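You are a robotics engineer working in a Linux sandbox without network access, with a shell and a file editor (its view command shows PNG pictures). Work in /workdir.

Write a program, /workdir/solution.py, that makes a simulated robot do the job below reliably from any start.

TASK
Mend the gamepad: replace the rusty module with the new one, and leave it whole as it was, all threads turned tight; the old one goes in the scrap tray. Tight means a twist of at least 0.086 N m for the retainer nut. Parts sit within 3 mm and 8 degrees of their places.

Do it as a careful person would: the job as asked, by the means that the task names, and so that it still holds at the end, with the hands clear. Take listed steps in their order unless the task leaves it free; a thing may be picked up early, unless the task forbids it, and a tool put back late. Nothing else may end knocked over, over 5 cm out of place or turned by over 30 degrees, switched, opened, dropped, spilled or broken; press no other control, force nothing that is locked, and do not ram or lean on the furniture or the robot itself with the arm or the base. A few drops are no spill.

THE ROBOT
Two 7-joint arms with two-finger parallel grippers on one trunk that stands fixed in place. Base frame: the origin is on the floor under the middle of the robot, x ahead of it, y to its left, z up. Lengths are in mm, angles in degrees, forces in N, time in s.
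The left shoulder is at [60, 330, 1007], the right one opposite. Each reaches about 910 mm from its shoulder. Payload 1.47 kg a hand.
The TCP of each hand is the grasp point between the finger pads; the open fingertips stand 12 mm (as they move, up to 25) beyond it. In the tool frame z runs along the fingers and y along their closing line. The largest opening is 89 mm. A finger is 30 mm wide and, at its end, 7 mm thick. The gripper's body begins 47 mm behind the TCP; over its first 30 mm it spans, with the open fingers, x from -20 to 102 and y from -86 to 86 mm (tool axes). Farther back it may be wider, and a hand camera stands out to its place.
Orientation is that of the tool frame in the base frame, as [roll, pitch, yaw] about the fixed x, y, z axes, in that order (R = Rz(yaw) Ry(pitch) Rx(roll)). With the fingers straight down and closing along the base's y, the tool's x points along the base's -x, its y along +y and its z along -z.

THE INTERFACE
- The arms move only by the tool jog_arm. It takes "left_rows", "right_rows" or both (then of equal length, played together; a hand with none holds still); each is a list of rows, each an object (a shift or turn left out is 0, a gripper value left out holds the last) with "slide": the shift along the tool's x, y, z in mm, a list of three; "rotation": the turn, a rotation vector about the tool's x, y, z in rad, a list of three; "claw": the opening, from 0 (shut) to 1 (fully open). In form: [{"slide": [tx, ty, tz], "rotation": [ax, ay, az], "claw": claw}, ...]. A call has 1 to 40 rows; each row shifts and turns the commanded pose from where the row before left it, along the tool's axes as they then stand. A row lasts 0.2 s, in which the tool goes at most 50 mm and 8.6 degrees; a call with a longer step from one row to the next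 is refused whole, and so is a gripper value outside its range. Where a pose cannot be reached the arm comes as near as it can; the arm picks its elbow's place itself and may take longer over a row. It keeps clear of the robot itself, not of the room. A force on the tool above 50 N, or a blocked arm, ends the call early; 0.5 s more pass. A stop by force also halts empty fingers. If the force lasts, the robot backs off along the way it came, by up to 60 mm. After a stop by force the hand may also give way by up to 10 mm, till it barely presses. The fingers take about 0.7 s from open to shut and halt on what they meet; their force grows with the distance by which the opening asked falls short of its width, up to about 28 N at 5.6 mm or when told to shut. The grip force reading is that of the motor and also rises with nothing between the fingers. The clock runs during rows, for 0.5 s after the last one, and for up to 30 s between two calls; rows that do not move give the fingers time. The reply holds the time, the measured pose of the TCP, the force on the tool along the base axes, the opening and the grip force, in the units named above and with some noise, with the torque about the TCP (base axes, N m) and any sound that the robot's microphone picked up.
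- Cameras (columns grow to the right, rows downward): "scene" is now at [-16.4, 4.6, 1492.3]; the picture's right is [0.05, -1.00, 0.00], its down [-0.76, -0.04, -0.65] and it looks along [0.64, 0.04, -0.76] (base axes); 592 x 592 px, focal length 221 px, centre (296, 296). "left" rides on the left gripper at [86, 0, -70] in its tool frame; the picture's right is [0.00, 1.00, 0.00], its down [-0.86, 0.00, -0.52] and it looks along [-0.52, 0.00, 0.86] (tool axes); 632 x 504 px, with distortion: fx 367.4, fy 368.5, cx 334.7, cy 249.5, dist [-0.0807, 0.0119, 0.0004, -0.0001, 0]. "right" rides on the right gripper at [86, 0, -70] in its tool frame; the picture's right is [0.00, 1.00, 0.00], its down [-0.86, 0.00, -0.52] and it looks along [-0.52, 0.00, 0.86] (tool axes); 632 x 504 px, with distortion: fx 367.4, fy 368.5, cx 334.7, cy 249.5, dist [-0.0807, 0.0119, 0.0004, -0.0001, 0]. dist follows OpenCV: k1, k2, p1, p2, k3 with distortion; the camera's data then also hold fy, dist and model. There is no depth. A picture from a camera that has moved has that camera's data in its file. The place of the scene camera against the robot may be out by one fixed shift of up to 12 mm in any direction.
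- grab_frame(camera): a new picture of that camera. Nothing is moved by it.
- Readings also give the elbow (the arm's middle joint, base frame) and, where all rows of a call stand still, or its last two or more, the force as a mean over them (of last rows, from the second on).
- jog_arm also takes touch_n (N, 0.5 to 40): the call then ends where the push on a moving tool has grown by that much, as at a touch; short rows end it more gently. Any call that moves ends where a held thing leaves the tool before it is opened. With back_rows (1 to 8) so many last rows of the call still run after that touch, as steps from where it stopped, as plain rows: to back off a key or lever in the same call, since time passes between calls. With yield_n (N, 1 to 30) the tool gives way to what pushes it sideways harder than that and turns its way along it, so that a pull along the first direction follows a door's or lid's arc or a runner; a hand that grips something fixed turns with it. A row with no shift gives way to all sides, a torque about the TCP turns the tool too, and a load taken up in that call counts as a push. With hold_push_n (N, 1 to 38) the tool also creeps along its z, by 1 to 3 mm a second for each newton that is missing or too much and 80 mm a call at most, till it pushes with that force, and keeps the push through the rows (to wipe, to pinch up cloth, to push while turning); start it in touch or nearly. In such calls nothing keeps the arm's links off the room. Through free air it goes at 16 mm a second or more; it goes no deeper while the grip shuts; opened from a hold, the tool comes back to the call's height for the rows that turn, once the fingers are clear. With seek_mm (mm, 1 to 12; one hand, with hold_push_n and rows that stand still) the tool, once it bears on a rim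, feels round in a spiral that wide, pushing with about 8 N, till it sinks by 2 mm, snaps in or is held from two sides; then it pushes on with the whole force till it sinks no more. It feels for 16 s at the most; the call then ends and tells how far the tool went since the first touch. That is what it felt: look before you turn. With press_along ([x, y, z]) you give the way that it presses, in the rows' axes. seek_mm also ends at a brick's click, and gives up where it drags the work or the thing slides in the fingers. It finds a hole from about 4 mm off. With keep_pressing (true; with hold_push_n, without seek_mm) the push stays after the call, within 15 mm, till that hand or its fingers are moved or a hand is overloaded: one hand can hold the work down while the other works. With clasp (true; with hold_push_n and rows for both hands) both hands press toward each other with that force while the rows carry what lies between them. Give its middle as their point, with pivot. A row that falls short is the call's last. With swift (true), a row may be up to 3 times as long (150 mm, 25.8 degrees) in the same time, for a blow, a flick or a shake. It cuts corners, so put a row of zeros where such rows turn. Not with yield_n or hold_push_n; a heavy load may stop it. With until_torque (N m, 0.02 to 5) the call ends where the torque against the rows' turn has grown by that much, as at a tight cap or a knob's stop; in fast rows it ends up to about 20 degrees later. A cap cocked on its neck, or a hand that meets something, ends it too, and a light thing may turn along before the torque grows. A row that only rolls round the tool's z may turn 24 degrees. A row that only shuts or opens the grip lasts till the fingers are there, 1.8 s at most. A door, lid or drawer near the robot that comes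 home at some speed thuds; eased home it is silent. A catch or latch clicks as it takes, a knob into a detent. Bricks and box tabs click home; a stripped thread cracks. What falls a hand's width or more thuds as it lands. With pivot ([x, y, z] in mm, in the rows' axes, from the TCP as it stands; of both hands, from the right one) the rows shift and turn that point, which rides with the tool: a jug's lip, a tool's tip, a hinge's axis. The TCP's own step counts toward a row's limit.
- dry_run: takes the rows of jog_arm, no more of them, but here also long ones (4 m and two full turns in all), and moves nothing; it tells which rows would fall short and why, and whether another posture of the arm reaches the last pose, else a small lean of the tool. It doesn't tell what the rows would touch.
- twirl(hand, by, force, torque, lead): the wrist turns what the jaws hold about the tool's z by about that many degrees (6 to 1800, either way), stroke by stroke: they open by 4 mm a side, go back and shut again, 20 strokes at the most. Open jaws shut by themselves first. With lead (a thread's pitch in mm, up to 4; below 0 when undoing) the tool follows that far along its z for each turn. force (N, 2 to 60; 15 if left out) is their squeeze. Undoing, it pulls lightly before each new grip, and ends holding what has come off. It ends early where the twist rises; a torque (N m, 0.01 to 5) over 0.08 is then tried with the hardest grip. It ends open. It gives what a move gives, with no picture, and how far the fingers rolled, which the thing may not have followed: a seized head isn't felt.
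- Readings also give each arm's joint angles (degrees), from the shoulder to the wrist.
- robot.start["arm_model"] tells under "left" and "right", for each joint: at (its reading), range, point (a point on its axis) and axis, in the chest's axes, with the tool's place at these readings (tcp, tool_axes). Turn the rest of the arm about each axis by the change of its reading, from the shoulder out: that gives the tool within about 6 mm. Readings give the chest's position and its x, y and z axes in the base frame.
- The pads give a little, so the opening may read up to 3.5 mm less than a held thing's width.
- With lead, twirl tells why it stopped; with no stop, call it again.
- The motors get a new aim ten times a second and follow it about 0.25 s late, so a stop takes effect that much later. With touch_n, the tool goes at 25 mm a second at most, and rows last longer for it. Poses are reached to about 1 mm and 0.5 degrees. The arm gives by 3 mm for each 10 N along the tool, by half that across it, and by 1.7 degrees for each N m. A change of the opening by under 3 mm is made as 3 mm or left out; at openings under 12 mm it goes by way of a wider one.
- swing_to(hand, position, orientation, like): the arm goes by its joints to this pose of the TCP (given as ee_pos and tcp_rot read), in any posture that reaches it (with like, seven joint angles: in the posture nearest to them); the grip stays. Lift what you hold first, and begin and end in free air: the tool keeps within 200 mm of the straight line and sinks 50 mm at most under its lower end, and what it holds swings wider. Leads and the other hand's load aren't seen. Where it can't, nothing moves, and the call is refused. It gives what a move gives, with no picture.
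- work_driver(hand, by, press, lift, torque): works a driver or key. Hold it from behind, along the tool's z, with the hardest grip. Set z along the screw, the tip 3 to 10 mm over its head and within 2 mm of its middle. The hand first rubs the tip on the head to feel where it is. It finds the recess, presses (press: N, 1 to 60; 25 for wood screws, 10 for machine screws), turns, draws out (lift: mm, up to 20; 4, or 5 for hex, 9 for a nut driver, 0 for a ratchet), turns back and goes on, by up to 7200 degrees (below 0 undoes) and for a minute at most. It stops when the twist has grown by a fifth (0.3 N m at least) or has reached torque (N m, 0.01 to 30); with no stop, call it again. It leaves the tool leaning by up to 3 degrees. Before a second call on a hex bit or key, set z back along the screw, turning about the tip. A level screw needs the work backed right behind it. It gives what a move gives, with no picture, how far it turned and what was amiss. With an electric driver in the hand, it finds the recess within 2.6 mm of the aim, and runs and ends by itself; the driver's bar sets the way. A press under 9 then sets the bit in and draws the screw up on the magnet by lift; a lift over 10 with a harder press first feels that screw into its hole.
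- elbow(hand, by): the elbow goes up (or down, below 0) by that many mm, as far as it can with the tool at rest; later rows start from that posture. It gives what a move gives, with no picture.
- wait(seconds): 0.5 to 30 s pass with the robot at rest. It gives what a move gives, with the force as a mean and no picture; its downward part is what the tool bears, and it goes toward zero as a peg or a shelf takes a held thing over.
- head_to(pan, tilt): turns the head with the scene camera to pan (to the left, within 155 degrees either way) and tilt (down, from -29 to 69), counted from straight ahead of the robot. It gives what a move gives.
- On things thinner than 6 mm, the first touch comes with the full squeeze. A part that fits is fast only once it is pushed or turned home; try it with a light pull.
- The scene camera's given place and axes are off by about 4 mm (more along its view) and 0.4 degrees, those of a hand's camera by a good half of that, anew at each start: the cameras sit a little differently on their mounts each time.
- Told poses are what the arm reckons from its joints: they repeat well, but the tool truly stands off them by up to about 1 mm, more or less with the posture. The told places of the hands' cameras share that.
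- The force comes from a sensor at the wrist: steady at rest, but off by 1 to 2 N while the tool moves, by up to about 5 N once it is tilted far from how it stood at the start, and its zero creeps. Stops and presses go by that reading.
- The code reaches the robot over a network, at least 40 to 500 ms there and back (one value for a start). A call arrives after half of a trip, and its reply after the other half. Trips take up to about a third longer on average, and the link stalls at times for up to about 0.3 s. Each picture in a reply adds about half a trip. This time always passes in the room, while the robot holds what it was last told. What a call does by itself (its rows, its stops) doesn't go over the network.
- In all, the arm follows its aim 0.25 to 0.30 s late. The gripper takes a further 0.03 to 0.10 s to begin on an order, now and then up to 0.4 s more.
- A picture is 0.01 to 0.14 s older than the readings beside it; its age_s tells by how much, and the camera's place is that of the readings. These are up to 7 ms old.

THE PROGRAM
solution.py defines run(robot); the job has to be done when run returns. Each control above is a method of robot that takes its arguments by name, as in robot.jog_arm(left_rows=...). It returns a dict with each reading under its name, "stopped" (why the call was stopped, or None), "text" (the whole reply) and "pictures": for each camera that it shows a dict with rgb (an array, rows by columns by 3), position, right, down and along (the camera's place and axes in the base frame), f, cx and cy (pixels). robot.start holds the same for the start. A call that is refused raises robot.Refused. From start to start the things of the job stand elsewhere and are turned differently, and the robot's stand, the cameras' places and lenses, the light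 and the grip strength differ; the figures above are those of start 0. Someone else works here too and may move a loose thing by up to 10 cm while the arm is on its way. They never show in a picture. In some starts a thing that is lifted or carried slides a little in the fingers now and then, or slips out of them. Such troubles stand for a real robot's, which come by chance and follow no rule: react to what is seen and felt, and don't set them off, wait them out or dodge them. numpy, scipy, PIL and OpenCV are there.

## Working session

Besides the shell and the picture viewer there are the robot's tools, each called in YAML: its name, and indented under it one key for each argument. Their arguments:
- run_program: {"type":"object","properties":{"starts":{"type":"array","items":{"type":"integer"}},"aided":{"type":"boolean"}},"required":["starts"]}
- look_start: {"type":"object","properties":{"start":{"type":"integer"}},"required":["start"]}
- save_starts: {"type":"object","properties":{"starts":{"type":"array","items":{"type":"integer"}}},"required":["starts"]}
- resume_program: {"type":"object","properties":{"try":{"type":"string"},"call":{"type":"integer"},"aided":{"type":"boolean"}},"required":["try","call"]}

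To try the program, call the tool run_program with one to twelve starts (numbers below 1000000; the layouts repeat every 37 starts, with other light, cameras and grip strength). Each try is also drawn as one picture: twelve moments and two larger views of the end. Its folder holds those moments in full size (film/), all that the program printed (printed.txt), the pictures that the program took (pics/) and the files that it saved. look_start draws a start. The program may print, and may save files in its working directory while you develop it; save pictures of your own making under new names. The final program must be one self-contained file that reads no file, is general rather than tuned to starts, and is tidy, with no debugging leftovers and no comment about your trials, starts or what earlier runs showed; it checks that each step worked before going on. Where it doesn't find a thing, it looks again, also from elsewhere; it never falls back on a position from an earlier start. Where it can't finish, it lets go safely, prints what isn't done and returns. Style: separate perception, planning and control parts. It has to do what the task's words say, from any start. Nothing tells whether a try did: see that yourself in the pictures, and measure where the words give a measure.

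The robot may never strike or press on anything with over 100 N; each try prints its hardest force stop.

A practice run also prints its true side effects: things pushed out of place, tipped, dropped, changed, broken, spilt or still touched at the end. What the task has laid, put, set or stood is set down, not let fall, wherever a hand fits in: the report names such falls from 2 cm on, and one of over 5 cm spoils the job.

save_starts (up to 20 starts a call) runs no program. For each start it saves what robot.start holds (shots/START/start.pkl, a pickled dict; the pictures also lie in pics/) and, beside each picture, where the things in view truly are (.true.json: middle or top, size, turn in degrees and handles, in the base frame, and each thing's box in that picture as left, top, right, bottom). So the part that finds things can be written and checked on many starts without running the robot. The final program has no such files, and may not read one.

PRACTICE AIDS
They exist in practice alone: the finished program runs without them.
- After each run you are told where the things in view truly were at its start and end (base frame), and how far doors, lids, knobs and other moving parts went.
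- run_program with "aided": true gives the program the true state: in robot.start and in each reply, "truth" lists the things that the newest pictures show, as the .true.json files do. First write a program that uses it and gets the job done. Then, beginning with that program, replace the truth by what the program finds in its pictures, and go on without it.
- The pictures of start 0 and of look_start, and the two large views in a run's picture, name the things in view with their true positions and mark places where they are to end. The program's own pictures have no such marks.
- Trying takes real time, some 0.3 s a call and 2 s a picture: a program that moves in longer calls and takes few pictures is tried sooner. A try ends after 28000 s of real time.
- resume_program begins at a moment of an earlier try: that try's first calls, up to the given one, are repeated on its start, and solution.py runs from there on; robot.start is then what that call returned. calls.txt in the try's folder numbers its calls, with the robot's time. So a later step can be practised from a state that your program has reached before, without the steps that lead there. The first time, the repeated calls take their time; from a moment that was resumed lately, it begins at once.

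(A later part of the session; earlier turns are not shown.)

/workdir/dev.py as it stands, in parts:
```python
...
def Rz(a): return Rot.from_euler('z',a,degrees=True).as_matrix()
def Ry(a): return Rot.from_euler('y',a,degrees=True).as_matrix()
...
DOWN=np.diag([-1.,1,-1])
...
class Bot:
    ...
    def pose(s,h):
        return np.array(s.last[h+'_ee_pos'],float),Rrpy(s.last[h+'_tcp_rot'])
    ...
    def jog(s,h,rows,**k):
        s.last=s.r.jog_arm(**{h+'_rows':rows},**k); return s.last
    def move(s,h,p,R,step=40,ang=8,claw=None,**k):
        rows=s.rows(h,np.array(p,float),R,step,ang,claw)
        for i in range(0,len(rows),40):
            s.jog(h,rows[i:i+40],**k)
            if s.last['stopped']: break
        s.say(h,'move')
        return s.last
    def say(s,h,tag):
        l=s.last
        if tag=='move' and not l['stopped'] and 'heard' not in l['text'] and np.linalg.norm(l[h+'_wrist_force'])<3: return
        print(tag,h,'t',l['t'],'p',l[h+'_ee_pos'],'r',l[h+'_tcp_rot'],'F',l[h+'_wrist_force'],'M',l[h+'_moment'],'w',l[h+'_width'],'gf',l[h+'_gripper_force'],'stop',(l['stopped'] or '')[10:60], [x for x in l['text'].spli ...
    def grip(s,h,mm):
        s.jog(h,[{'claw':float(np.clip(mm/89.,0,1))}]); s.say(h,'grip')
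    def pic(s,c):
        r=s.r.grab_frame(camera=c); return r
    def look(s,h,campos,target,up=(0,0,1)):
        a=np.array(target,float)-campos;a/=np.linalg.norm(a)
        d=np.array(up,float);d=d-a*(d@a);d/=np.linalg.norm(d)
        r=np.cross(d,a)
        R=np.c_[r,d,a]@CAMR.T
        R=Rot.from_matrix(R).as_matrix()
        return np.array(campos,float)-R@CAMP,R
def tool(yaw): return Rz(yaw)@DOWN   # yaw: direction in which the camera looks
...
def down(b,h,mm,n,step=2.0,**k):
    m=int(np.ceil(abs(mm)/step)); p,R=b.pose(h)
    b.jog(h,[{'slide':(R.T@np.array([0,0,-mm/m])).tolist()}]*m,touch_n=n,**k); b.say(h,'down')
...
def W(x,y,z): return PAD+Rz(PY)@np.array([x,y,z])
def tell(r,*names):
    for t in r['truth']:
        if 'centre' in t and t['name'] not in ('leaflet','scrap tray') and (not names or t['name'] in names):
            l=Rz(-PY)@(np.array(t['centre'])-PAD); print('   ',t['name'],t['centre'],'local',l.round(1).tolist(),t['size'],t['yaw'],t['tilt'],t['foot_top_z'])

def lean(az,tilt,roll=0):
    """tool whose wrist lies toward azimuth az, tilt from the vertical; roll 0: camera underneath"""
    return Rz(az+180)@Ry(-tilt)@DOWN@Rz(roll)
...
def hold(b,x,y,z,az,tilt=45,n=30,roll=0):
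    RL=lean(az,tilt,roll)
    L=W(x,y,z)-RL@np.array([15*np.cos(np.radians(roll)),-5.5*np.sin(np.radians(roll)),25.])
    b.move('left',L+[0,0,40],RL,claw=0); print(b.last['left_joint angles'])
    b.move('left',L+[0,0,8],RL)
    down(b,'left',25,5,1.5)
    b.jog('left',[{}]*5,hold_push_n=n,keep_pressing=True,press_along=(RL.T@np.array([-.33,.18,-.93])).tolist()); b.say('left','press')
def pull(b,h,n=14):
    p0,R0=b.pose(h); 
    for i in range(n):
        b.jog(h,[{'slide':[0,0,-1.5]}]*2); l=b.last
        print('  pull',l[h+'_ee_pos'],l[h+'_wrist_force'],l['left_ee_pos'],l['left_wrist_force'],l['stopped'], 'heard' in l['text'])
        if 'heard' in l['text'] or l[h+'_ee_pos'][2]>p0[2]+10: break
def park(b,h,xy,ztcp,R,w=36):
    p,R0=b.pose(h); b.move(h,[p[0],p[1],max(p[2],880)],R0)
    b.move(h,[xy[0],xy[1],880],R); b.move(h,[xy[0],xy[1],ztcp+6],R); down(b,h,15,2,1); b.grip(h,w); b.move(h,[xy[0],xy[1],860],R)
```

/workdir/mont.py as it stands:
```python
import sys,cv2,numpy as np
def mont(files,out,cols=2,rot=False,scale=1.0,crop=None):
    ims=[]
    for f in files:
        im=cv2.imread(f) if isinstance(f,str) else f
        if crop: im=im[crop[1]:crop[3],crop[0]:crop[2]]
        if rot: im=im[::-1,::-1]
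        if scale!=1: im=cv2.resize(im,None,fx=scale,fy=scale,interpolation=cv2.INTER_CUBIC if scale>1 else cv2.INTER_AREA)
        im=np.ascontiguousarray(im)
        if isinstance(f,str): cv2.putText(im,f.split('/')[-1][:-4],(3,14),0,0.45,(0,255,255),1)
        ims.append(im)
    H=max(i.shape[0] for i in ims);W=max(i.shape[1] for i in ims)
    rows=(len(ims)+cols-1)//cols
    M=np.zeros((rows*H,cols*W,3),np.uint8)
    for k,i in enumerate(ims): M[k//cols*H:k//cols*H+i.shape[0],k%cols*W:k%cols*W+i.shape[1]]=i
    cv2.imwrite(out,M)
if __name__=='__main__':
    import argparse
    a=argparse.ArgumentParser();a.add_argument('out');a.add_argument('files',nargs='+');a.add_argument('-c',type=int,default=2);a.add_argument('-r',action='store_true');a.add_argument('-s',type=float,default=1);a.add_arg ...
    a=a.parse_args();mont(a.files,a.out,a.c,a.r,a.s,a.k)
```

```bash
cd /workdir; grep -v "^   " runs/014_start0/printed.txt | cut -c1-190 | head -22;  P=runs/014_start0/pics; ls $P | grep png | tr '\n' ' '; python3 mont.py v/a.png $(ls $P/*_right.png | tail -5 | head -3) -c 3 -r 
```

```text
  pull [642.1, -44.1, 801.6] [1.6, 0.5, -3.1] [561.7, -3.3, 773.7] [-1.0, 0.5, 22.3] None False
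  pull [641.0, -43.7, 804.6] [-2.6, 0.2, -6.9] [561.3, -3.2, 773.9] [-1.9, 0.5, 22.7] None False
  pull [640.3, -43.2, 806.7] [-3.4, 1.1, -7.7] [561.1, -3.4, 774.2] [-2.2, 0.8, 23.3] None False
  pull [639.5, -42.8, 808.9] [-4.1, 0.9, -8.1] [560.8, -3.4, 774.3] [-2.8, 1.0, 23.9] None False
  pull [638.7, -42.6, 810.7] [-4.5, 1.1, -9.6] [560.4, -3.2, 774.7] [-3.8, 1.4, 24.3] None False
  pull [638.0, -41.8, 812.6] [-5.0, 2.5, -10.6] [560.2, -3.1, 774.9] [-4.1, 1.7, 25.1] None False
move right t 189.2 p [642.4, -43.8, 888.1] r [-179.9, -0.3, 20.7] F [0.3, -0.2, 0.5] M [0.03, 0.06, 0.0] w 0.0 gf 22.9 stop  row 2 (right hand): the held thing left the tool; []
down right t 197.4 p [583.5, -102.9, 764.8] r [179.7, -0.2, -59.1] F [0.1, 0.2, 0.6] M [-0.03, 0.0, 0.0] w 0.0 gf 23.1 stop  row 13 (right hand): the force on the tool change []
grip right t 198.7 p [584.5, -102.7, 765.4] r [179.8, -0.2, -59.1] F [0.3, 0.0, 1.7] M [0.01, 0.03, 0.0] w 25.9 gf 0.0 stop  []
grip right t 205.9 p [642.6, -44.2, 790.1] r [-179.9, -0.4, -59.1] F [2.7, 0.7, 0.5] M [-0.05, -0.04, 0.0] w 18.1 gf 27.8 stop  []
  pull [641.5, -44.9, 791.1] [3.1, 0.6, -2.6] [562.6, -3.5, 773.8] [0.2, -0.1, 20.9] None False
  pull [640.9, -45.2, 791.8] [2.7, 0.0, -4.9] [562.4, -3.5, 773.9] [-0.3, -0.2, 21.3] None False
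  pull [640.2, -44.2, 794.7] [-1.9, -0.4, -7.2] [562.1, -3.3, 774.1] [-1.5, 0.3, 22.1] None False
  pull [639.8, -43.3, 798.2] [-2.8, 0.8, -8.5] [561.8, -3.2, 774.3] [-1.8, 0.8, 22.4] None False
  pull [639.4, -42.8, 800.0] [-3.5, 0.8, -9.5] [561.7, -3.1, 774.4] [-2.1, 1.2, 22.9] None False
  pull [638.9, -42.6, 801.3] [-3.3, 0.9, -10.7] [561.5, -3.1, 774.5] [-3.1, 1.7, 23.5] None False
move right t 214.7 p [644.4, -43.8, 847.6] r [-179.2, 0.2, -59.0] F [0.2, 0.3, -2.4] M [-0.03, 0.04, -0.01] w 18.5 gf 27.9 stop  row 5 (right hand): the held thing left the tool; ['heard: sn
move right t 219.1 p [713.0, -14.0, 797.7] r [-179.4, -0.2, -58.9] F [-2.1, -0.2, 1.1] M [-0.04, 0.21, 0.01] w 15.5 gf 28.1 stop  row 3 (right hand): the force on the tool passed  ['stops so
down right t 220.4 p [712.5, -14.8, 797.7] r [-179.3, -0.3, -59.0] F [0.1, -0.6, 0.0] M [0.01, 0.13, 0.03] w 15.5 gf 28.3 stop  row 3 (right hand): the force on the tool changed ['stops so f
grip right t 222.0 p [714.0, -13.6, 797.8] r [-179.3, -0.3, -58.9] F [-0.3, 0.2, 0.2] M [-0.03, -0.04, -0.01] w 28.1 gf 0.0 stop  ['stops so far: 1, the hardest at 77 N']
grip right t 230.3 p [627.3, -18.9, 786.1] r [180.0, 0.1, -59.0] F [0.0, 0.3, 0.0] M [-0.04, 0.0, 0.0] w 0.0 gf 22.5 stop  ['stops so far: 1, the hardest at 77 N']
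  pull [627.1, -19.0, 789.6] [0.0, 0.3, 0.3] [556.6, -1.2, 765.0] [-0.8, -0.7, 0.3] None False
137_right.png 145_right.png 155_right.png 167_right.png 176_right.png 186_right.png 
```

View /workdir/v/a.png

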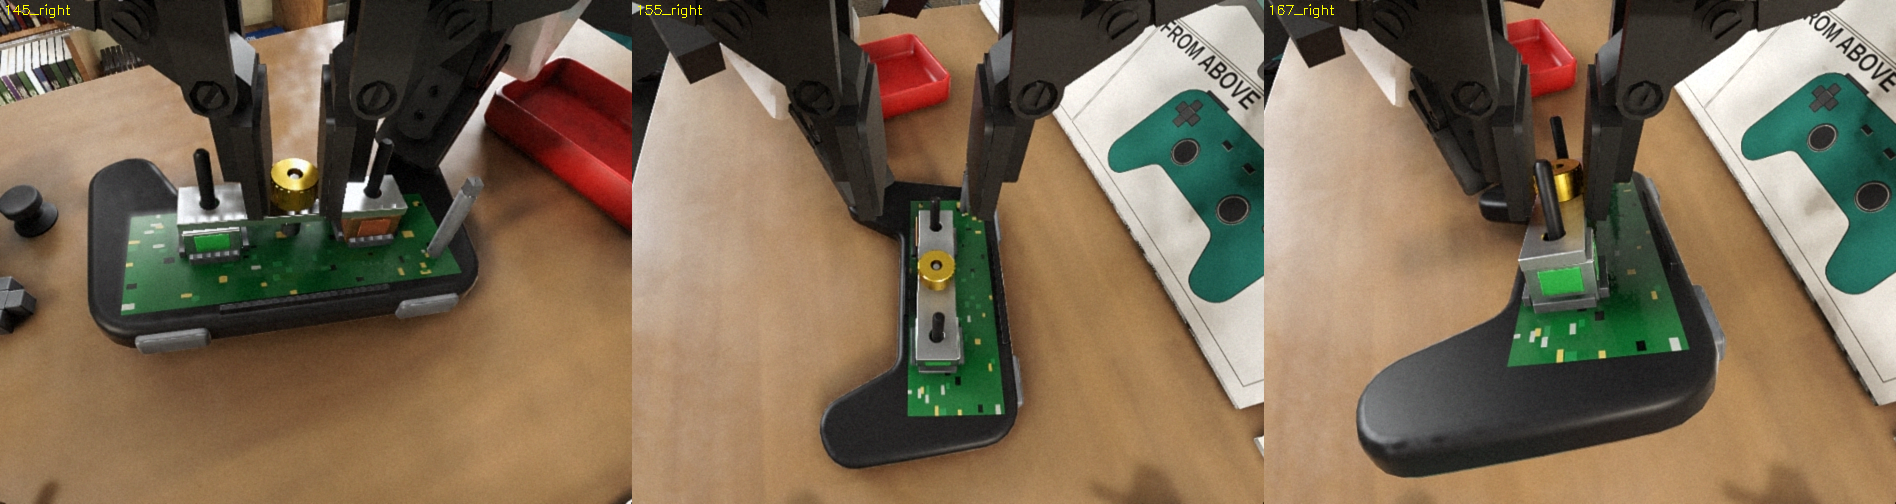

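```bash
cd /workdir; cat >> dev.py <<'E'
def stroke(b,h,deg,w_open,dz=0,**k):
    n=int(np.ceil(abs(deg)/23)); a=np.radians(deg)/n
    b.jog(h,[{'claw':0}]+[{'rotation':[0,0,a],'slide':[0,0,dz/n]}]*n+[{}],**k)
def back(b,h,deg,w_open):
    n=int(np.ceil(abs(deg)/23)); a=np.radians(deg)/n
    b.jog(h,[{'claw':w_open/89}]+[{'rotation':[0,0,-a]}]*n)
E
cat > solution.py <<'E'
import sys; sys.path.insert(0,'/workdir')
import dev
from dev import *
def run(robot):
    b=Bot(robot); h='right'
    b.last=robot.wait(seconds=.5)
    dev.PAD=np.array([634.2,-49,0.]); dev.PY=-59
    R=tool(dev.PY-180-60)
    b.move(h,W(0,9,880),R,claw=.29)
    hold(b,-52,-8,754,160,52,n=25,roll=90)
    z=800.
    b.move(h,W(0,9,z),R,step=15); b.move(h,W(0,9,z),R,step=15); b.say(h,'at')
    for i in range(16):
        stroke(b,h,-180,25,-.3); b.say(h,'stroke')
        b.jog(h,[{'slide':[0,0,-2]}]*2+[{}]*2); b.say(h,'   test')
        off=b.last[h+'_wrist_force'][2]>-1.5
        if i%3==0 or off: tell(b.pic(h),'retainer nut','gamepad body')
        if off: break
        b.jog(h,[{'slide':[0,0,2]}]*2)
        back(b,h,-180,25)
E
```

```text
(no output)
```

resume_program:
  try: "012_start0"
  call: 96
  aided: true

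```text
start 0: the program ran to its end; ended at 263 s after 59 calls; force stops 0; side effects: gp nut is still touched; gp body is still touched; picture: runs/015_start0/film.png
truly, at the start (base frame, mm): gamepad body middle [634.0, -49.0, 766.0], turned -58.0 degrees; module middle [783.0, -92.0, 750.0], turned -171.0 degrees; top shell middle [634.0, -49.0, 770.0], turned -58.0 degrees; direction cross middle [629.0, 13.0, 791.0], turned -58.0 degrees; thumb cap middle [626.0, -19.0, 795.0], turned -58.0 degrees; thumb cap middle [658.0, -70.0, 795.0], turned -58.0 degrees; scrap tray top [503.0, 95.0, 744.0], turned -124.0 degrees; scrap tray middle [503.0, 95.0, 751.0], turned -124.0 degrees; leaflet middle [727.0, 197.0, 873.0], turned -45.0 degrees
truly, at the end (base frame, mm): gamepad body middle [634.0, -49.0, 766.0], turned -59.0 degrees; retainer bar middle [642.0, -44.0, 770.0], turned -60.0 degrees; module middle [783.0, -92.0, 750.0], turned -171.0 degrees; module middle [657.0, -70.0, 774.0], turned -59.0 degrees; retainer nut middle [641.0, -45.0, 784.0], turned -52.0 degrees; top shell middle [751.0, -256.0, 764.0], turned -49.0 degrees; direction cross middle [708.0, -149.0, 745.0], turned -60.0 degrees; thumb cap middle [664.0, -173.0, 748.0], turned -57.0 degrees; thumb cap middle [677.0, -210.0, 749.0], turned -90.0 degrees; rusty module middle [626.0, -19.0, 774.0], turned -59.0 degrees; scrap tray middle [503.0, 95.0, 751.0], turned -124.0 degrees; leaflet middle [727.0, 197.0, 873.0], turned -45.0 degrees; leaflet middle [1037.0, -108.0, 873.0], turned 135.0 degrees

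stroke right t 208.9 p [641.1, -44.6, 800.4] r [179.6, 0.3, 61.1] F [0.8, -1.8, 0.2] M [-0.02, 0.01, 0.01] w 15.5 gf 28.2 stop  []
   test right t 210.4 p [641.0, -44.5, 800.5] r [179.5, 0.4, 60.9] F [3.2, -0.9, -4.2] M [-0.05, -0.07, -0.01] w 15.5 gf 28.4 stop  []
stroke right t 217.2 p [641.3, -45.2, 800.9] r [179.8, 0.3, 61.2] F [-2.3, -2.6, 3.1] M [-0.14, 0.01, -0.01] w 15.5 gf 27.4 stop  []
   test right t 218.8 p [641.3, -45.1, 801.0] r [179.8, 0.3, 60.9] F [0.0, -2.1, -6.0] M [-0.12, -0.04, 0.02] w 15.5 gf 28.6 stop  []
    gamepad body [634.0, -49.0, 766.0] local [-0.1, -0.2, 766.0] [166.0, 94.0, 52.0] -59.0 0 [740.0, 793.0]
    retainer nut [642.0, -45.0, 780.0] local [0.6, 8.7, 780.0] [17.0, 17.0, 10.0] 128.0 0 [775.0, 785.0]
stroke right t 226.1 p [641.8, -44.3, 800.8] r [179.7, 0.4, 60.9] F [1.0, -0.5, 2.1] M [-0.06, -0.11, 0.01] w 15.5 gf 28.3 stop  []
   test right t 227.6 p [641.7, -44.4, 800.9] r [179.7, 0.5, 60.8] F [4.1, 1.3, -4.0] M [0.0, -0.19, -0.01] w 15.5 gf 28.2 stop  []
stroke right t 234.4 p [641.3, -44.7, 800.9] r [179.7, 0.2, 61.0] F [0.7, -2.4, 2.1] M [-0.03, -0.05, 0.01] w 15.5 gf 27.8 stop  []
   test right t 236.0 p [641.2, -44.6, 801.0] r [179.6, 0.3, 61.0] F [3.9, -0.9, -3.8] M [-0.01, -0.14, -0.02] w 15.5 gf 28.2 stop  []
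stroke right t 242.8 p [641.1, -45.2, 800.9] r [179.8, 0.2, 61.3] F [-2.5, -2.3, 2.9] M [-0.15, -0.02, -0.01] w 15.5 gf 27.9 stop  []
   test right t 244.4 p [641.1, -45.0, 801.1] r [179.8, 0.3, 61.0] F [-0.5, -2.0, -7.0] M [-0.03, -0.03, 0.0] w 15.5 gf 27.7 stop  []
    gamepad body [634.0, -49.0, 766.0] local [-0.1, -0.2, 766.0] [166.0, 94.0, 52.0] -59.0 0 [740.0, 793.0]
    retainer nut [641.0, -45.0, 781.0] local [0.1, 7.9, 781.0] [17.0, 17.0, 10.0] -52.0 0 [776.0, 786.0]
stroke right t 252.0 p [641.3, -44.7, 800.8] r [179.7, 0.2, 60.9] F [0.9, -2.1, 1.7] M [-0.17, -0.03, -0.01] w 15.5 gf 28.5 stop  []
   test right t 253.5 p [641.2, -44.7, 800.9] r [179.7, 0.2, 60.9] F [4.1, -0.4, -4.0] M [-0.12, -0.12, -0.02] w 15.5 gf 27.9 stop  []
stroke right t 260.4 p [641.2, -44.5, 800.7] r [179.8, 0.2, 60.9] F [0.0, -2.2, 1.0] M [-0.06, 0.01, 0.0] w 15.5 gf 27.2 stop  []
   test right t 263.0 p [641.8, -45.3, 802.9] r [179.9, 0.1, 60.7] F [0.2, 0.2, 0.1] M [-0.03, 0.03, 0.0] w 15.5 gf 27.9 stop  []
    gamepad body [634.0, -49.0, 766.0] local [-0.1, -0.2, 766.0] [166.0, 94.0, 52.0] -59.0 0 [740.0, 792.0]
    retainer nut [641.0, -45.0, 784.0] local [0.1, 7.9, 784.0] [17.0, 17.0, 10.0] -52.0 0 [779.0, 789.0]
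```

```bash
cd /workdir; grep -E "^(stroke|   test)" runs/015_start0/printed.txt | cut -c1-140 | head -4; tail -1 runs/015_start0/calls.txt; cat > solution.py <<'E'
import sys; sys.path.insert(0,'/workdir')
import dev
from dev import *
def lift(b,h,mm):
    b.jog(h,[{'slide':[0,0,-2.5]}]*int(mm/2.5),touch_n=6); b.say(h,'lift'); assert not b.last['stopped']
def run(robot):
    b=Bot(robot); h='right'
    b.last=robot.wait(seconds=.5)
    dev.PAD=np.array([634.,-49,0.]); dev.PY=-59
    R=tool(dev.PY-180)
    lift(b,h,25); b.pic(h)
    park(b,h,W(20,-70,0),800.5-37,R,26)
    b.move(h,W(0,9,860),R,claw=.33); b.pic(h)
    b.move(h,W(0,9,790),R,step=15); b.move(h,W(0,9,790),R,step=15); b.grip(h,0); lift(b,h,40); 
    tell(b.pic(h),'retainer bar','module','rusty module')
    park(b,h,W(10,85,0),790-28,R,28)
    b.move(h,W(-20,9,860),R,claw=.36); tell(b.pic(h),'retainer bar','module','rusty module')
    b.move(h,W(-30,9,860),R,claw=.36);
    b.move(h,W(-30,9,785),R,step=15); b.move(h,W(-30,9,785),R,step=15); b.say(h,'at'); b.grip(h,0); pull(b,h,10); 
    tell(b.pic(h),'retainer bar','module','rusty module')
E
```

```text
stroke right t 164.7 p [641.8, -43.6, 800.8] r [179.8, 0.2, 60.9] F [1.9, 0.8, 1.8] M [-0.02, 0.01, 0.01] w 15.9 gf 28.6 stop  []
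   test right t 166.3 p [641.6, -43.8, 800.8] r [179.7, 0.2, 60.7] F [4.6, 1.9, -4.3] M [0.05, -0.13, -0.02] w 15.9 gf 28.0 stop  []
stroke right t 173.8 p [641.2, -43.8, 801.2] r [179.6, 0.2, 60.8] F [1.9, 0.2, 1.7] M [-0.02, -0.01, 0.02] w 15.9 gf 27.9 stop  []
   test right t 175.3 p [641.0, -44.0, 801.3] r [179.6, 0.2, 60.7] F [4.6, 1.8, -4.2] M [-0.04, -0.13, -0.02] w 15.9 gf 27.7 stop  []
155 263.2 s grab_frame
```

resume_program:
  try: "015_start0"
  call: 155
  aided: true

```text
start 0: the program ran to its end; ended at 308 s after 32 calls; force stops 0; side effects: gp worn is still touched; gp body is still touched; picture: runs/016_start0/film.png
truly, at the start (base frame, mm): gamepad body middle [634.0, -49.0, 766.0], turned -58.0 degrees; module middle [783.0, -92.0, 750.0], turned -171.0 degrees; top shell middle [634.0, -49.0, 770.0], turned -58.0 degrees; direction cross middle [629.0, 13.0, 791.0], turned -58.0 degrees; thumb cap middle [626.0, -19.0, 795.0], turned -58.0 degrees; thumb cap middle [658.0, -70.0, 795.0], turned -58.0 degrees; scrap tray top [503.0, 95.0, 744.0], turned -124.0 degrees; scrap tray middle [503.0, 95.0, 751.0], turned -124.0 degrees; leaflet middle [727.0, 197.0, 873.0], turned -45.0 degrees
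truly, at the end (base frame, mm): gamepad body middle [634.0, -50.0, 766.0], turned -59.0 degrees; retainer bar middle [712.0, -14.0, 742.0], turned -59.0 degrees; module middle [783.0, -92.0, 750.0], turned -171.0 degrees; module middle [657.0, -71.0, 774.0], turned -59.0 degrees; retainer nut middle [585.0, -103.0, 745.0], turned -172.0 degrees; top shell middle [751.0, -256.0, 764.0], turned -49.0 degrees; direction cross middle [708.0, -149.0, 745.0], turned -60.0 degrees; thumb cap middle [664.0, -173.0, 748.0], turned -57.0 degrees; thumb cap middle [677.0, -210.0, 749.0], turned -90.0 degrees; rusty module middle [624.0, -18.0, 779.0], turned -59.0 degrees; scrap tray middle [503.0, 95.0, 751.0], turned -124.0 degrees; leaflet middle [727.0, 197.0, 873.0], turned -45.0 degrees; leaflet middle [1037.0, -108.0, 873.0], turned 135.0 degrees
ht t 288.2 p [642.0, -43.6, 830.4] r [179.7, 0.0, -58.9] F [-0.2, 0.1, 0.0] M [-0.01, -0.03, 0.0] w 18.1 gf 27.8 stop  []
    retainer bar [642.0, -44.0, 811.0] local [-0.2, 9.4, 811.0] [82.0, 18.0, 4.0] -58.0 0 [809.0, 813.0]
    module [783.0, -92.0, 750.0] local [113.6, 105.6, 750.0] [20.0, 20.0, 40.0] -171.0 90 [740.0, 760.0]
    module [657.0, -71.0, 774.0] local [30.7, 8.4, 774.0] [20.0, 20.0, 40.0] -59.0 0 [754.0, 794.0]
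    rusty module [626.0, -19.0, 774.0] local [-29.8, 8.6, 774.0] [20.0, 20.0, 40.0] -59.0 0 [754.0, 794.0]
down right t 294.9 p [711.6, -14.3, 766.1] r [180.0, 0.1, -59.0] F [-0.1, 0.0, 0.2] M [0.01, -0.02, 0.0] w 18.1 gf 27.9 stop  row 5 (right hand): the force on the tool changed []
grip right t 296.1 p [711.9, -14.2, 765.6] r [-179.9, 0.1, -59.0] F [0.2, 0.2, 0.4] M [-0.04, 0.02, 0.0] w 28.5 gf 0.0 stop  []
    retainer bar [712.0, -14.0, 742.0] local [10.2, 84.9, 742.0] [82.0, 18.0, 4.0] -59.0 0 [740.0, 744.0]
    module [783.0, -92.0, 750.0] local [113.6, 105.6, 750.0] [20.0, 20.0, 40.0] -171.0 90 [740.0, 760.0]
    module [657.0, -71.0, 774.0] local [30.7, 8.4, 774.0] [20.0, 20.0, 40.0] -59.0 0 [754.0, 794.0]
    rusty module [626.0, -19.0, 774.0] local [-29.8, 8.6, 774.0] [20.0, 20.0, 40.0] -59.0 0 [754.0, 794.0]
move right t 302.6 p [628.1, -18.7, 790.1] r [-179.8, 0.3, -59.1] F [1.4, -1.2, 6.3] M [0.03, 0.19, 0.02] w 32.6 gf 0.1 stop  []
move right t 303.6 p [626.3, -20.5, 780.9] r [179.8, -0.2, -58.8] F [2.5, -1.1, 2.2] M [-0.05, -0.02, 0.02] w 32.6 gf 0.0 stop  []
at right t 303.6 p [626.3, -20.5, 780.9] r [179.8, -0.2, -58.8] F [2.5, -1.1, 2.2] M [-0.05, -0.02, 0.02] w 32.6 gf 0.0 stop  []
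grip right t 304.7 p [626.8, -19.9, 783.3] r [180.0, -0.4, -58.9] F [1.8, -1.1, 5.5] M [-0.15, 0.09, 0.0] w 20.0 gf 28.3 stop  ['heard: snap']
  pull [626.8, -19.9, 783.3] [3.6, 0.5, 0.6] [584.2, -2.6, 773.5] [-1.1, 0.2, 27.7] None False
  pull [626.7, -19.9, 783.4] [6.2, 2.0, -4.1] [584.1, -2.6, 773.5] [-1.5, 0.4, 27.7] None False
  pull [625.1, -19.0, 787.9] [2.7, 0.0, -1.0] [584.0, -2.6, 773.5] [-1.5, 0.6, 27.8] None True
    retainer bar [712.0, -14.0, 742.0] local [10.2, 84.9, 742.0] [82.0, 18.0, 4.0] -59.0 0 [740.0, 744.0]
    module [783.0, -92.0, 750.0] local [113.6, 105.6, 750.0] [20.0, 20.0, 40.0] -171.0 90 [740.0, 760.0]
    module [657.0, -71.0, 774.0] local [30.7, 8.4, 774.0] [20.0, 20.0, 40.0] -59.0 0 [754.0, 794.0]
    rusty module [624.0, -18.0, 779.0] local [-31.7, 7.4, 779.0] [20.0, 20.0, 40.0] -59.0 1 [759.0, 799.0]
```

```bash
cd /workdir; P=runs/016_start0/pics; python3 mont.py v/a.png $(ls $P/*_right.png | tail -5) -c 3 -r; tail -1 runs/016_start0/calls.txt
```

```text
187 308.3 s grab_frame
```

View /workdir/v/a.png

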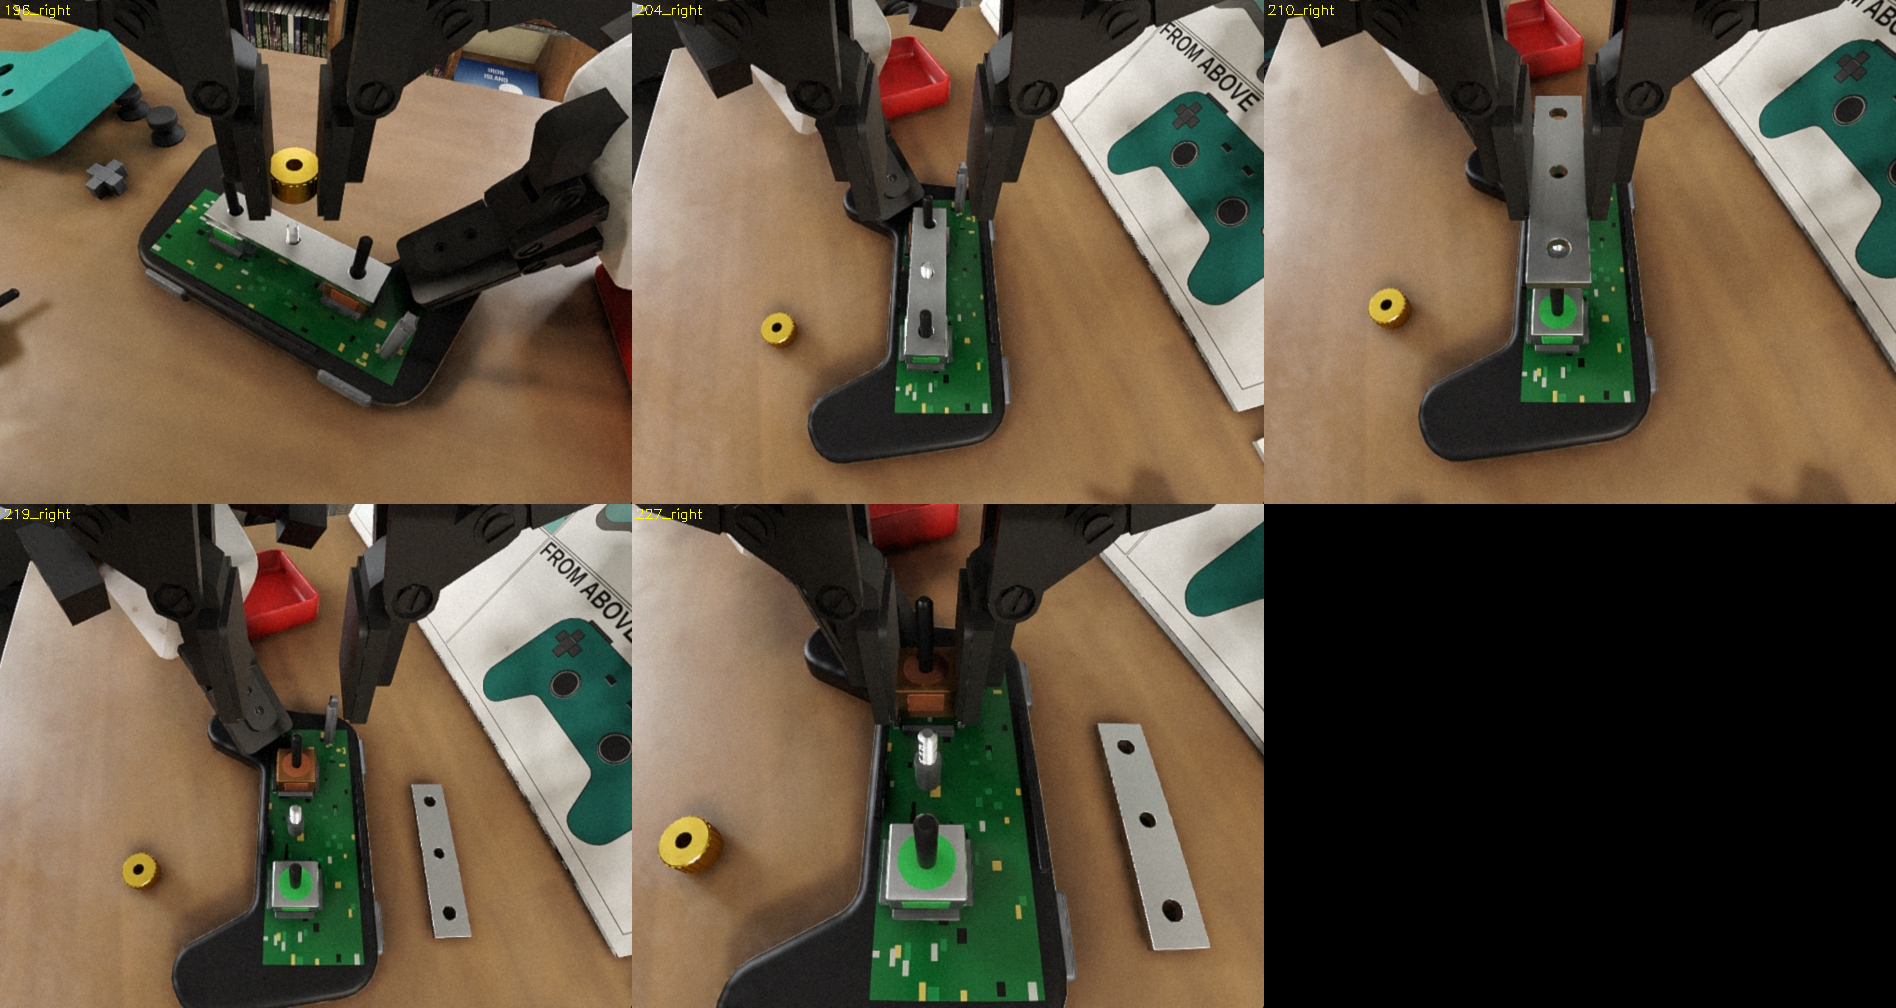

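```bash
cd /workdir; cat > solution.py <<'E'
import sys; sys.path.insert(0,'/workdir')
import dev
from dev import *
def lift(b,h,mm):
    b.jog(h,[{'slide':[0,0,-2.5]}]*int(mm/2.5),touch_n=6); b.say(h,'lift')
def run(robot):
    b=Bot(robot); h='right'
    b.last=robot.wait(seconds=.5)
    dev.PAD=np.array([634.,-49.5,0.]); dev.PY=-59
    R=tool(dev.PY-180)
    lift(b,h,40); b.move(h,W(-60,9,850),R); b.pic(h)
    p,RL=b.pose('left'); b.jog('left',[{'slide':(RL.T@[.35*4,-.2*4,4]).tolist()}]*8); b.move('left',p+[-30,20,60],RL); b.move('left',[450,120,900],RL)
    S=np.array([520,-150,1050.])
    Rs=Rz(110)@Ry(-55)@DOWN
    def show(dist=170):
        b.move(h,S+[30,-40,0],tool(-250)); b.move(h,S,Rs); 
        T=S+Rs[:,2]*20
        b.move('left',[450,150,1000],tool(-90)); p,RR=b.look('left',T+np.array([-.2,.93,-.3])*dist,T); b.move('left',p,RR); b.say('left','x'); b.say(h,'x'); b.pic('left')
        b.move('left',[450,150,1000],tool(-90)); b.move(h,S+[30,-40,0],tool(-250))
    show()
    park(b,h,[503,95],783-10,tool(-214),32)
    b.move(h,[664,-173,860],R,claw=.35); b.move(h,[664,-173,776],R,step=15); b.grip(h,0); b.move(h,[664,-173,900],R); show(); park(b,h,[600,-150],776,R,32)
    b.move(h,[708,-149,860],tool(-240),claw=.4); b.move(h,[708,-149,767],tool(-240),step=15); b.grip(h,0); b.move(h,[708,-149,900],R); show(); park(b,h,[560,-60],767,R,34)
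    R=tool(-229); C=np.array([751,-256,0])+Rz(-49)@[-10,18,0]
    b.move(h,C+[0,0,830],R,claw=.9); b.say(h,'a'); b.move(h,C+[0,0,780],R,step=15); b.say(h,'a'); b.grip(h,0); b.move(h,C+[-30,0,850],R); b.move(h,[650,-200,950],R); show(230)
E
```

```text
(no output)
```

resume_program:
  try: "016_start0"
  call: 187
  aided: true

```text
start 0: the program ran to its end; ended at 434 s after 66 calls; force stops 0; side effects: gp shell is still touched; picture: runs/017_start0/film.png
truly, at the start (base frame, mm): gamepad body middle [634.0, -49.0, 766.0], turned -58.0 degrees; module middle [783.0, -92.0, 750.0], turned -171.0 degrees; top shell middle [634.0, -49.0, 770.0], turned -58.0 degrees; direction cross middle [629.0, 13.0, 791.0], turned -58.0 degrees; thumb cap middle [626.0, -19.0, 795.0], turned -58.0 degrees; thumb cap middle [658.0, -70.0, 795.0], turned -58.0 degrees; scrap tray top [503.0, 95.0, 744.0], turned -124.0 degrees; scrap tray middle [503.0, 95.0, 751.0], turned -124.0 degrees; leaflet middle [727.0, 197.0, 873.0], turned -45.0 degrees
truly, at the end (base frame, mm): gamepad body middle [634.0, -50.0, 766.0], turned -59.0 degrees; retainer bar middle [712.0, -14.0, 742.0], turned -59.0 degrees; module middle [783.0, -92.0, 750.0], turned -171.0 degrees; module middle [657.0, -71.0, 774.0], turned -59.0 degrees; top shell middle [537.0, -205.0, 1035.0], turned -70.0 degrees; thumb cap middle [678.0, -210.0, 748.0], turned -91.0 degrees; rusty module middle [479.0, 74.0, 764.0], turned -119.0 degrees; scrap tray top [503.0, 94.0, 744.0], turned -124.0 degrees; scrap tray middle [503.0, 94.0, 751.0], turned -124.0 degrees; leaflet middle [727.0, 197.0, 873.0], turned -45.0 degrees
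6.2, 102.6] F [-1.3, -0.1, 1.5] M [0.15, 0.03, 0.17] w 0.0 gf 20.6 stop  []
x right t 330.9 p [520.0, -149.4, 1050.3] r [-179.7, 55.2, -69.8] F [0.3, 0.0, 0.2] M [-0.03, -0.07, 0.05] w 20.0 gf 27.6 stop  []
down right t 345.6 p [505.8, 82.9, 820.8] r [179.6, -0.1, -35.8] F [0.2, 0.2, 0.2] M [-0.02, 0.03, 0.01] w 20.0 gf 28.0 stop  []
grip right t 346.8 p [505.8, 82.9, 820.8] r [179.6, -0.1, -35.8] F [0.0, 0.3, 0.3] M [-0.03, 0.0, 0.0] w 31.8 gf 0.0 stop  []
grip right t 353.3 p [664.7, -173.4, 776.4] r [-179.7, -0.1, -58.8] F [0.1, 0.1, 1.7] M [0.0, -0.04, 0.0] w 11.1 gf 28.0 stop  []
x left t 363.5 p [498.8, -62.8, 1053.0] r [-178.8, 76.0, 103.2] F [-1.7, 0.3, 1.3] M [0.12, 0.01, 0.23] w 0.0 gf 21.4 stop  []
x right t 363.5 p [519.6, -149.5, 1050.3] r [179.8, 55.0, -70.1] F [0.1, 0.3, 0.0] M [-0.02, -0.07, 0.04] w 11.1 gf 27.4 stop  []
down right t 376.0 p [600.1, -150.1, 776.0] r [-179.9, 0.1, -59.1] F [0.1, 0.6, 0.1] M [-0.07, -0.02, 0.0] w 11.1 gf 28.0 stop  row 9 (right hand): the force on the tool changed []
grip right t 377.1 p [600.1, -150.1, 776.0] r [-179.9, 0.1, -59.1] F [-0.1, 0.4, 0.0] M [-0.05, -0.03, 0.0] w 31.8 gf 0.1 stop  []
grip right t 384.9 p [706.9, -149.0, 766.5] r [-180.0, 0.2, -60.1] F [-0.1, 0.5, 0.2] M [-0.07, -0.02, -0.01] w 22.9 gf 28.0 stop  []
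x left t 395.8 p [499.6, -62.4, 1053.4] r [-179.8, 75.7, 102.5] F [-1.1, 0.0, 1.4] M [0.13, 0.05, 0.16] w 0.0 gf 20.3 stop  []
x right t 395.8 p [520.7, -149.4, 1049.4] r [-179.7, 54.8, -69.8] F [0.2, 0.1, 0.3] M [-0.05, -0.09, 0.03] w 22.9 gf 27.3 stop  []
down right t 408.9 p [560.0, -60.2, 766.2] r [179.8, 0.0, -58.8] F [0.0, 0.6, 0.5] M [-0.06, -0.01, 0.0] w 22.9 gf 27.6 stop  row 10 (right hand): the force on the tool change []
grip right t 410.0 p [559.9, -60.2, 766.2] r [179.8, 0.0, -58.8] F [-0.3, 0.4, 0.1] M [-0.05, -0.05, 0.0] w 34.0 gf 0.0 stop  []
a right t 414.3 p [758.3, -236.9, 829.7] r [-180.0, 0.5, -49.2] F [0.0, 0.2, 0.2] M [0.0, -0.02, 0.0] w 79.9 gf 0.1 stop  []
a right t 416.0 p [758.4, -236.9, 779.4] r [179.9, -0.3, -48.8] F [0.3, 0.2, 0.2] M [-0.01, 0.04, 0.0] w 79.9 gf 0.0 stop  []
grip right t 417.9 p [758.4, -236.6, 779.4] r [179.9, -0.3, -48.7] F [-0.2, 0.3, 0.2] M [-0.03, -0.04, 0.0] w 58.1 gf 28.0 stop  []
x left t 428.2 p [487.2, -6.4, 1036.5] r [178.8, 75.9, 100.8] F [-1.5, 0.9, 1.6] M [0.13, 0.03, 0.18] w 0.0 gf 21.4 stop  []
x right t 428.2 p [521.1, -150.4, 1050.6] r [-179.9, 54.9, -69.8] F [0.3, 0.0, -0.5] M [0.02, -0.05, 0.05] w 58.1 gf 27.4 stop  []
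```

```bash
cd /workdir; P=runs/017_start0/pics; python3 - <<'E'
import glob,cv2
from mont import mont
P='runs/017_start0/pics/'
L=sorted(glob.glob(P+'*_left.png'))[-4:];Rr=sorted(glob.glob(P+'*_right.png'))[-1]
ims=[cv2.resize(cv2.imread(Rr)[::-1,::-1][150:450,150:450],(600,600),interpolation=cv2.INTER_CUBIC)]
for f in L[:3]: ims.append(cv2.resize(cv2.imread(f)[140:340,235:435],(600,600),interpolation=cv2.INTER_CUBIC))
ims.append(cv2.resize(cv2.imread(L[3])[0:400,135:535],(600,600),interpolation=cv2.INTER_CUBIC))
mont(ims,'v/a.png',3)
E
```

```text
(no output)
```

View /workdir/v/a.png

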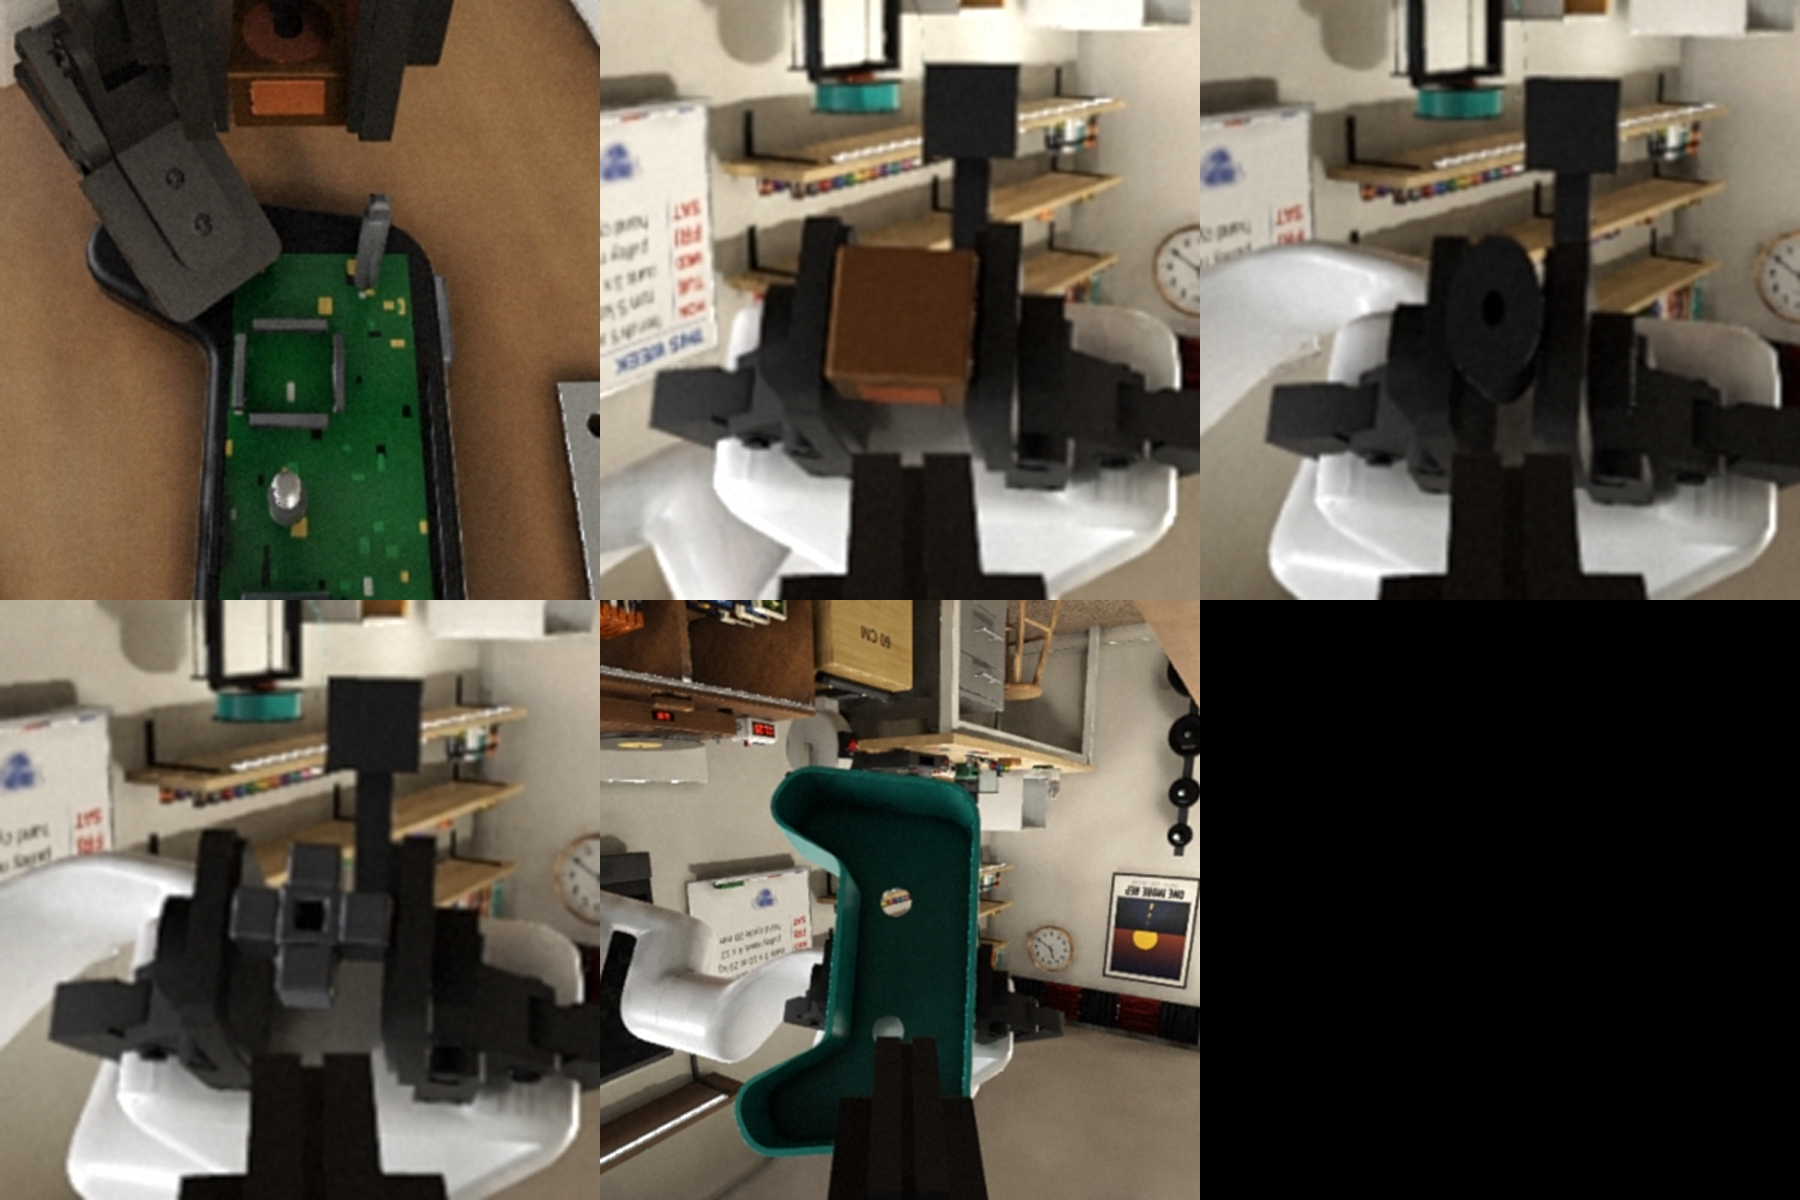

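```bash
cd /workdir; cat > solution.py <<'E'
import sys,pickle; sys.path.insert(0,'/workdir')
import dev
from dev import *
def run(robot):
    b=Bot(robot); h='right'; log=[]
    def rec(tag,h,rows):
        l=b.last; log.append(dict(tag=tag,h=h,rows=rows,**{k:l.get(h+'_'+k) for k in('ee_pos','tcp_rot','wrist_force','mean force','moment','joint angles')},stopped=l['stopped']))
    def J(tag,h,rows,**k):
        b.jog(h,rows,**k); rec(tag,h,rows)
    # photos
    S=np.array([480,-170,950.])
    b.move('left',[450,200,1050],tool(-90),claw=1); 
    p,RR=b.look('left',S+[0,330,90],S+[0,0,70]); b.move('left',p,RR); b.say('left','x')
    for yaw in(0,-90):
        b.move(h,S,tool(yaw))
        for w in (0,30,89):
            b.grip(h,w); r=b.pic('left'); log.append(dict(tag='photo',w=w,pose=b.pose(h)))
    b.move('left',[400,300,1050],tool(0))
    # fine positioning
    b.move(h,[600,-170,830],tool(-200),claw=0); rec('free',h,[])
    for i in range(3): J('zero',h,[{}])
    for d in (0.3,0.3,0.3,0.3,-0.3,-0.3,-0.3,-0.3,1,1,-1,-1): J('x',h,[{'slide':[d,0,0]}])
    for d in (0.3,0.3,0.3,-0.3,-0.3,-0.3): J('y',h,[{'slide':[0,d,0]},{}])
    for i in range(6): J('z',h,[{'slide':[0,0,1]}]*4)
    for i in range(3): J('zslow',h,[{'slide':[0,0,.4]}]*10)
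    # compliance
    for h,P,R in (('right',[560,-130,0],tool(-200)),('right',[720,-200,0],tool(-270)),('right',[440,0,0],tool(-90)),('left',[560,-130,0],lean(160,50,90)),('left',[700,-170,0],lean(160,50,0))):
        if h=='left' and P[0]<600: b.move('right',[440,0,950],tool(-90)); b.move('right',[450,-400,950],tool(-90)); b.move(h,[500,0,1000],R,claw=0)
        P=np.array(P,float)+[0,0,740]-R[:,2]*25+[0,0,8 if h=='right' else 20]
        b.move(h,P+[0,0,100],R); b.move(h,P,R); down(b,h,25,3,1); b.last=robot.wait(seconds=.5); rec('base',h,[])
        for d in ([0,0,-3],[0,0,-4],[-2,0,-5],[-3,0,0],[0,-3,0],[0,4,0],[0,0,-5],[3,0,0],[2,-1,17]):
            J('press',h,[{'slide':(R.T@np.array(d)/3).tolist()}]*3+[{}]*3)
        b.move(h,P+[0,0,140],R)
    pickle.dump((log,robot.start['arm_model']),open('exp1.pkl','wb'))
E
```

```text
(no output)
```

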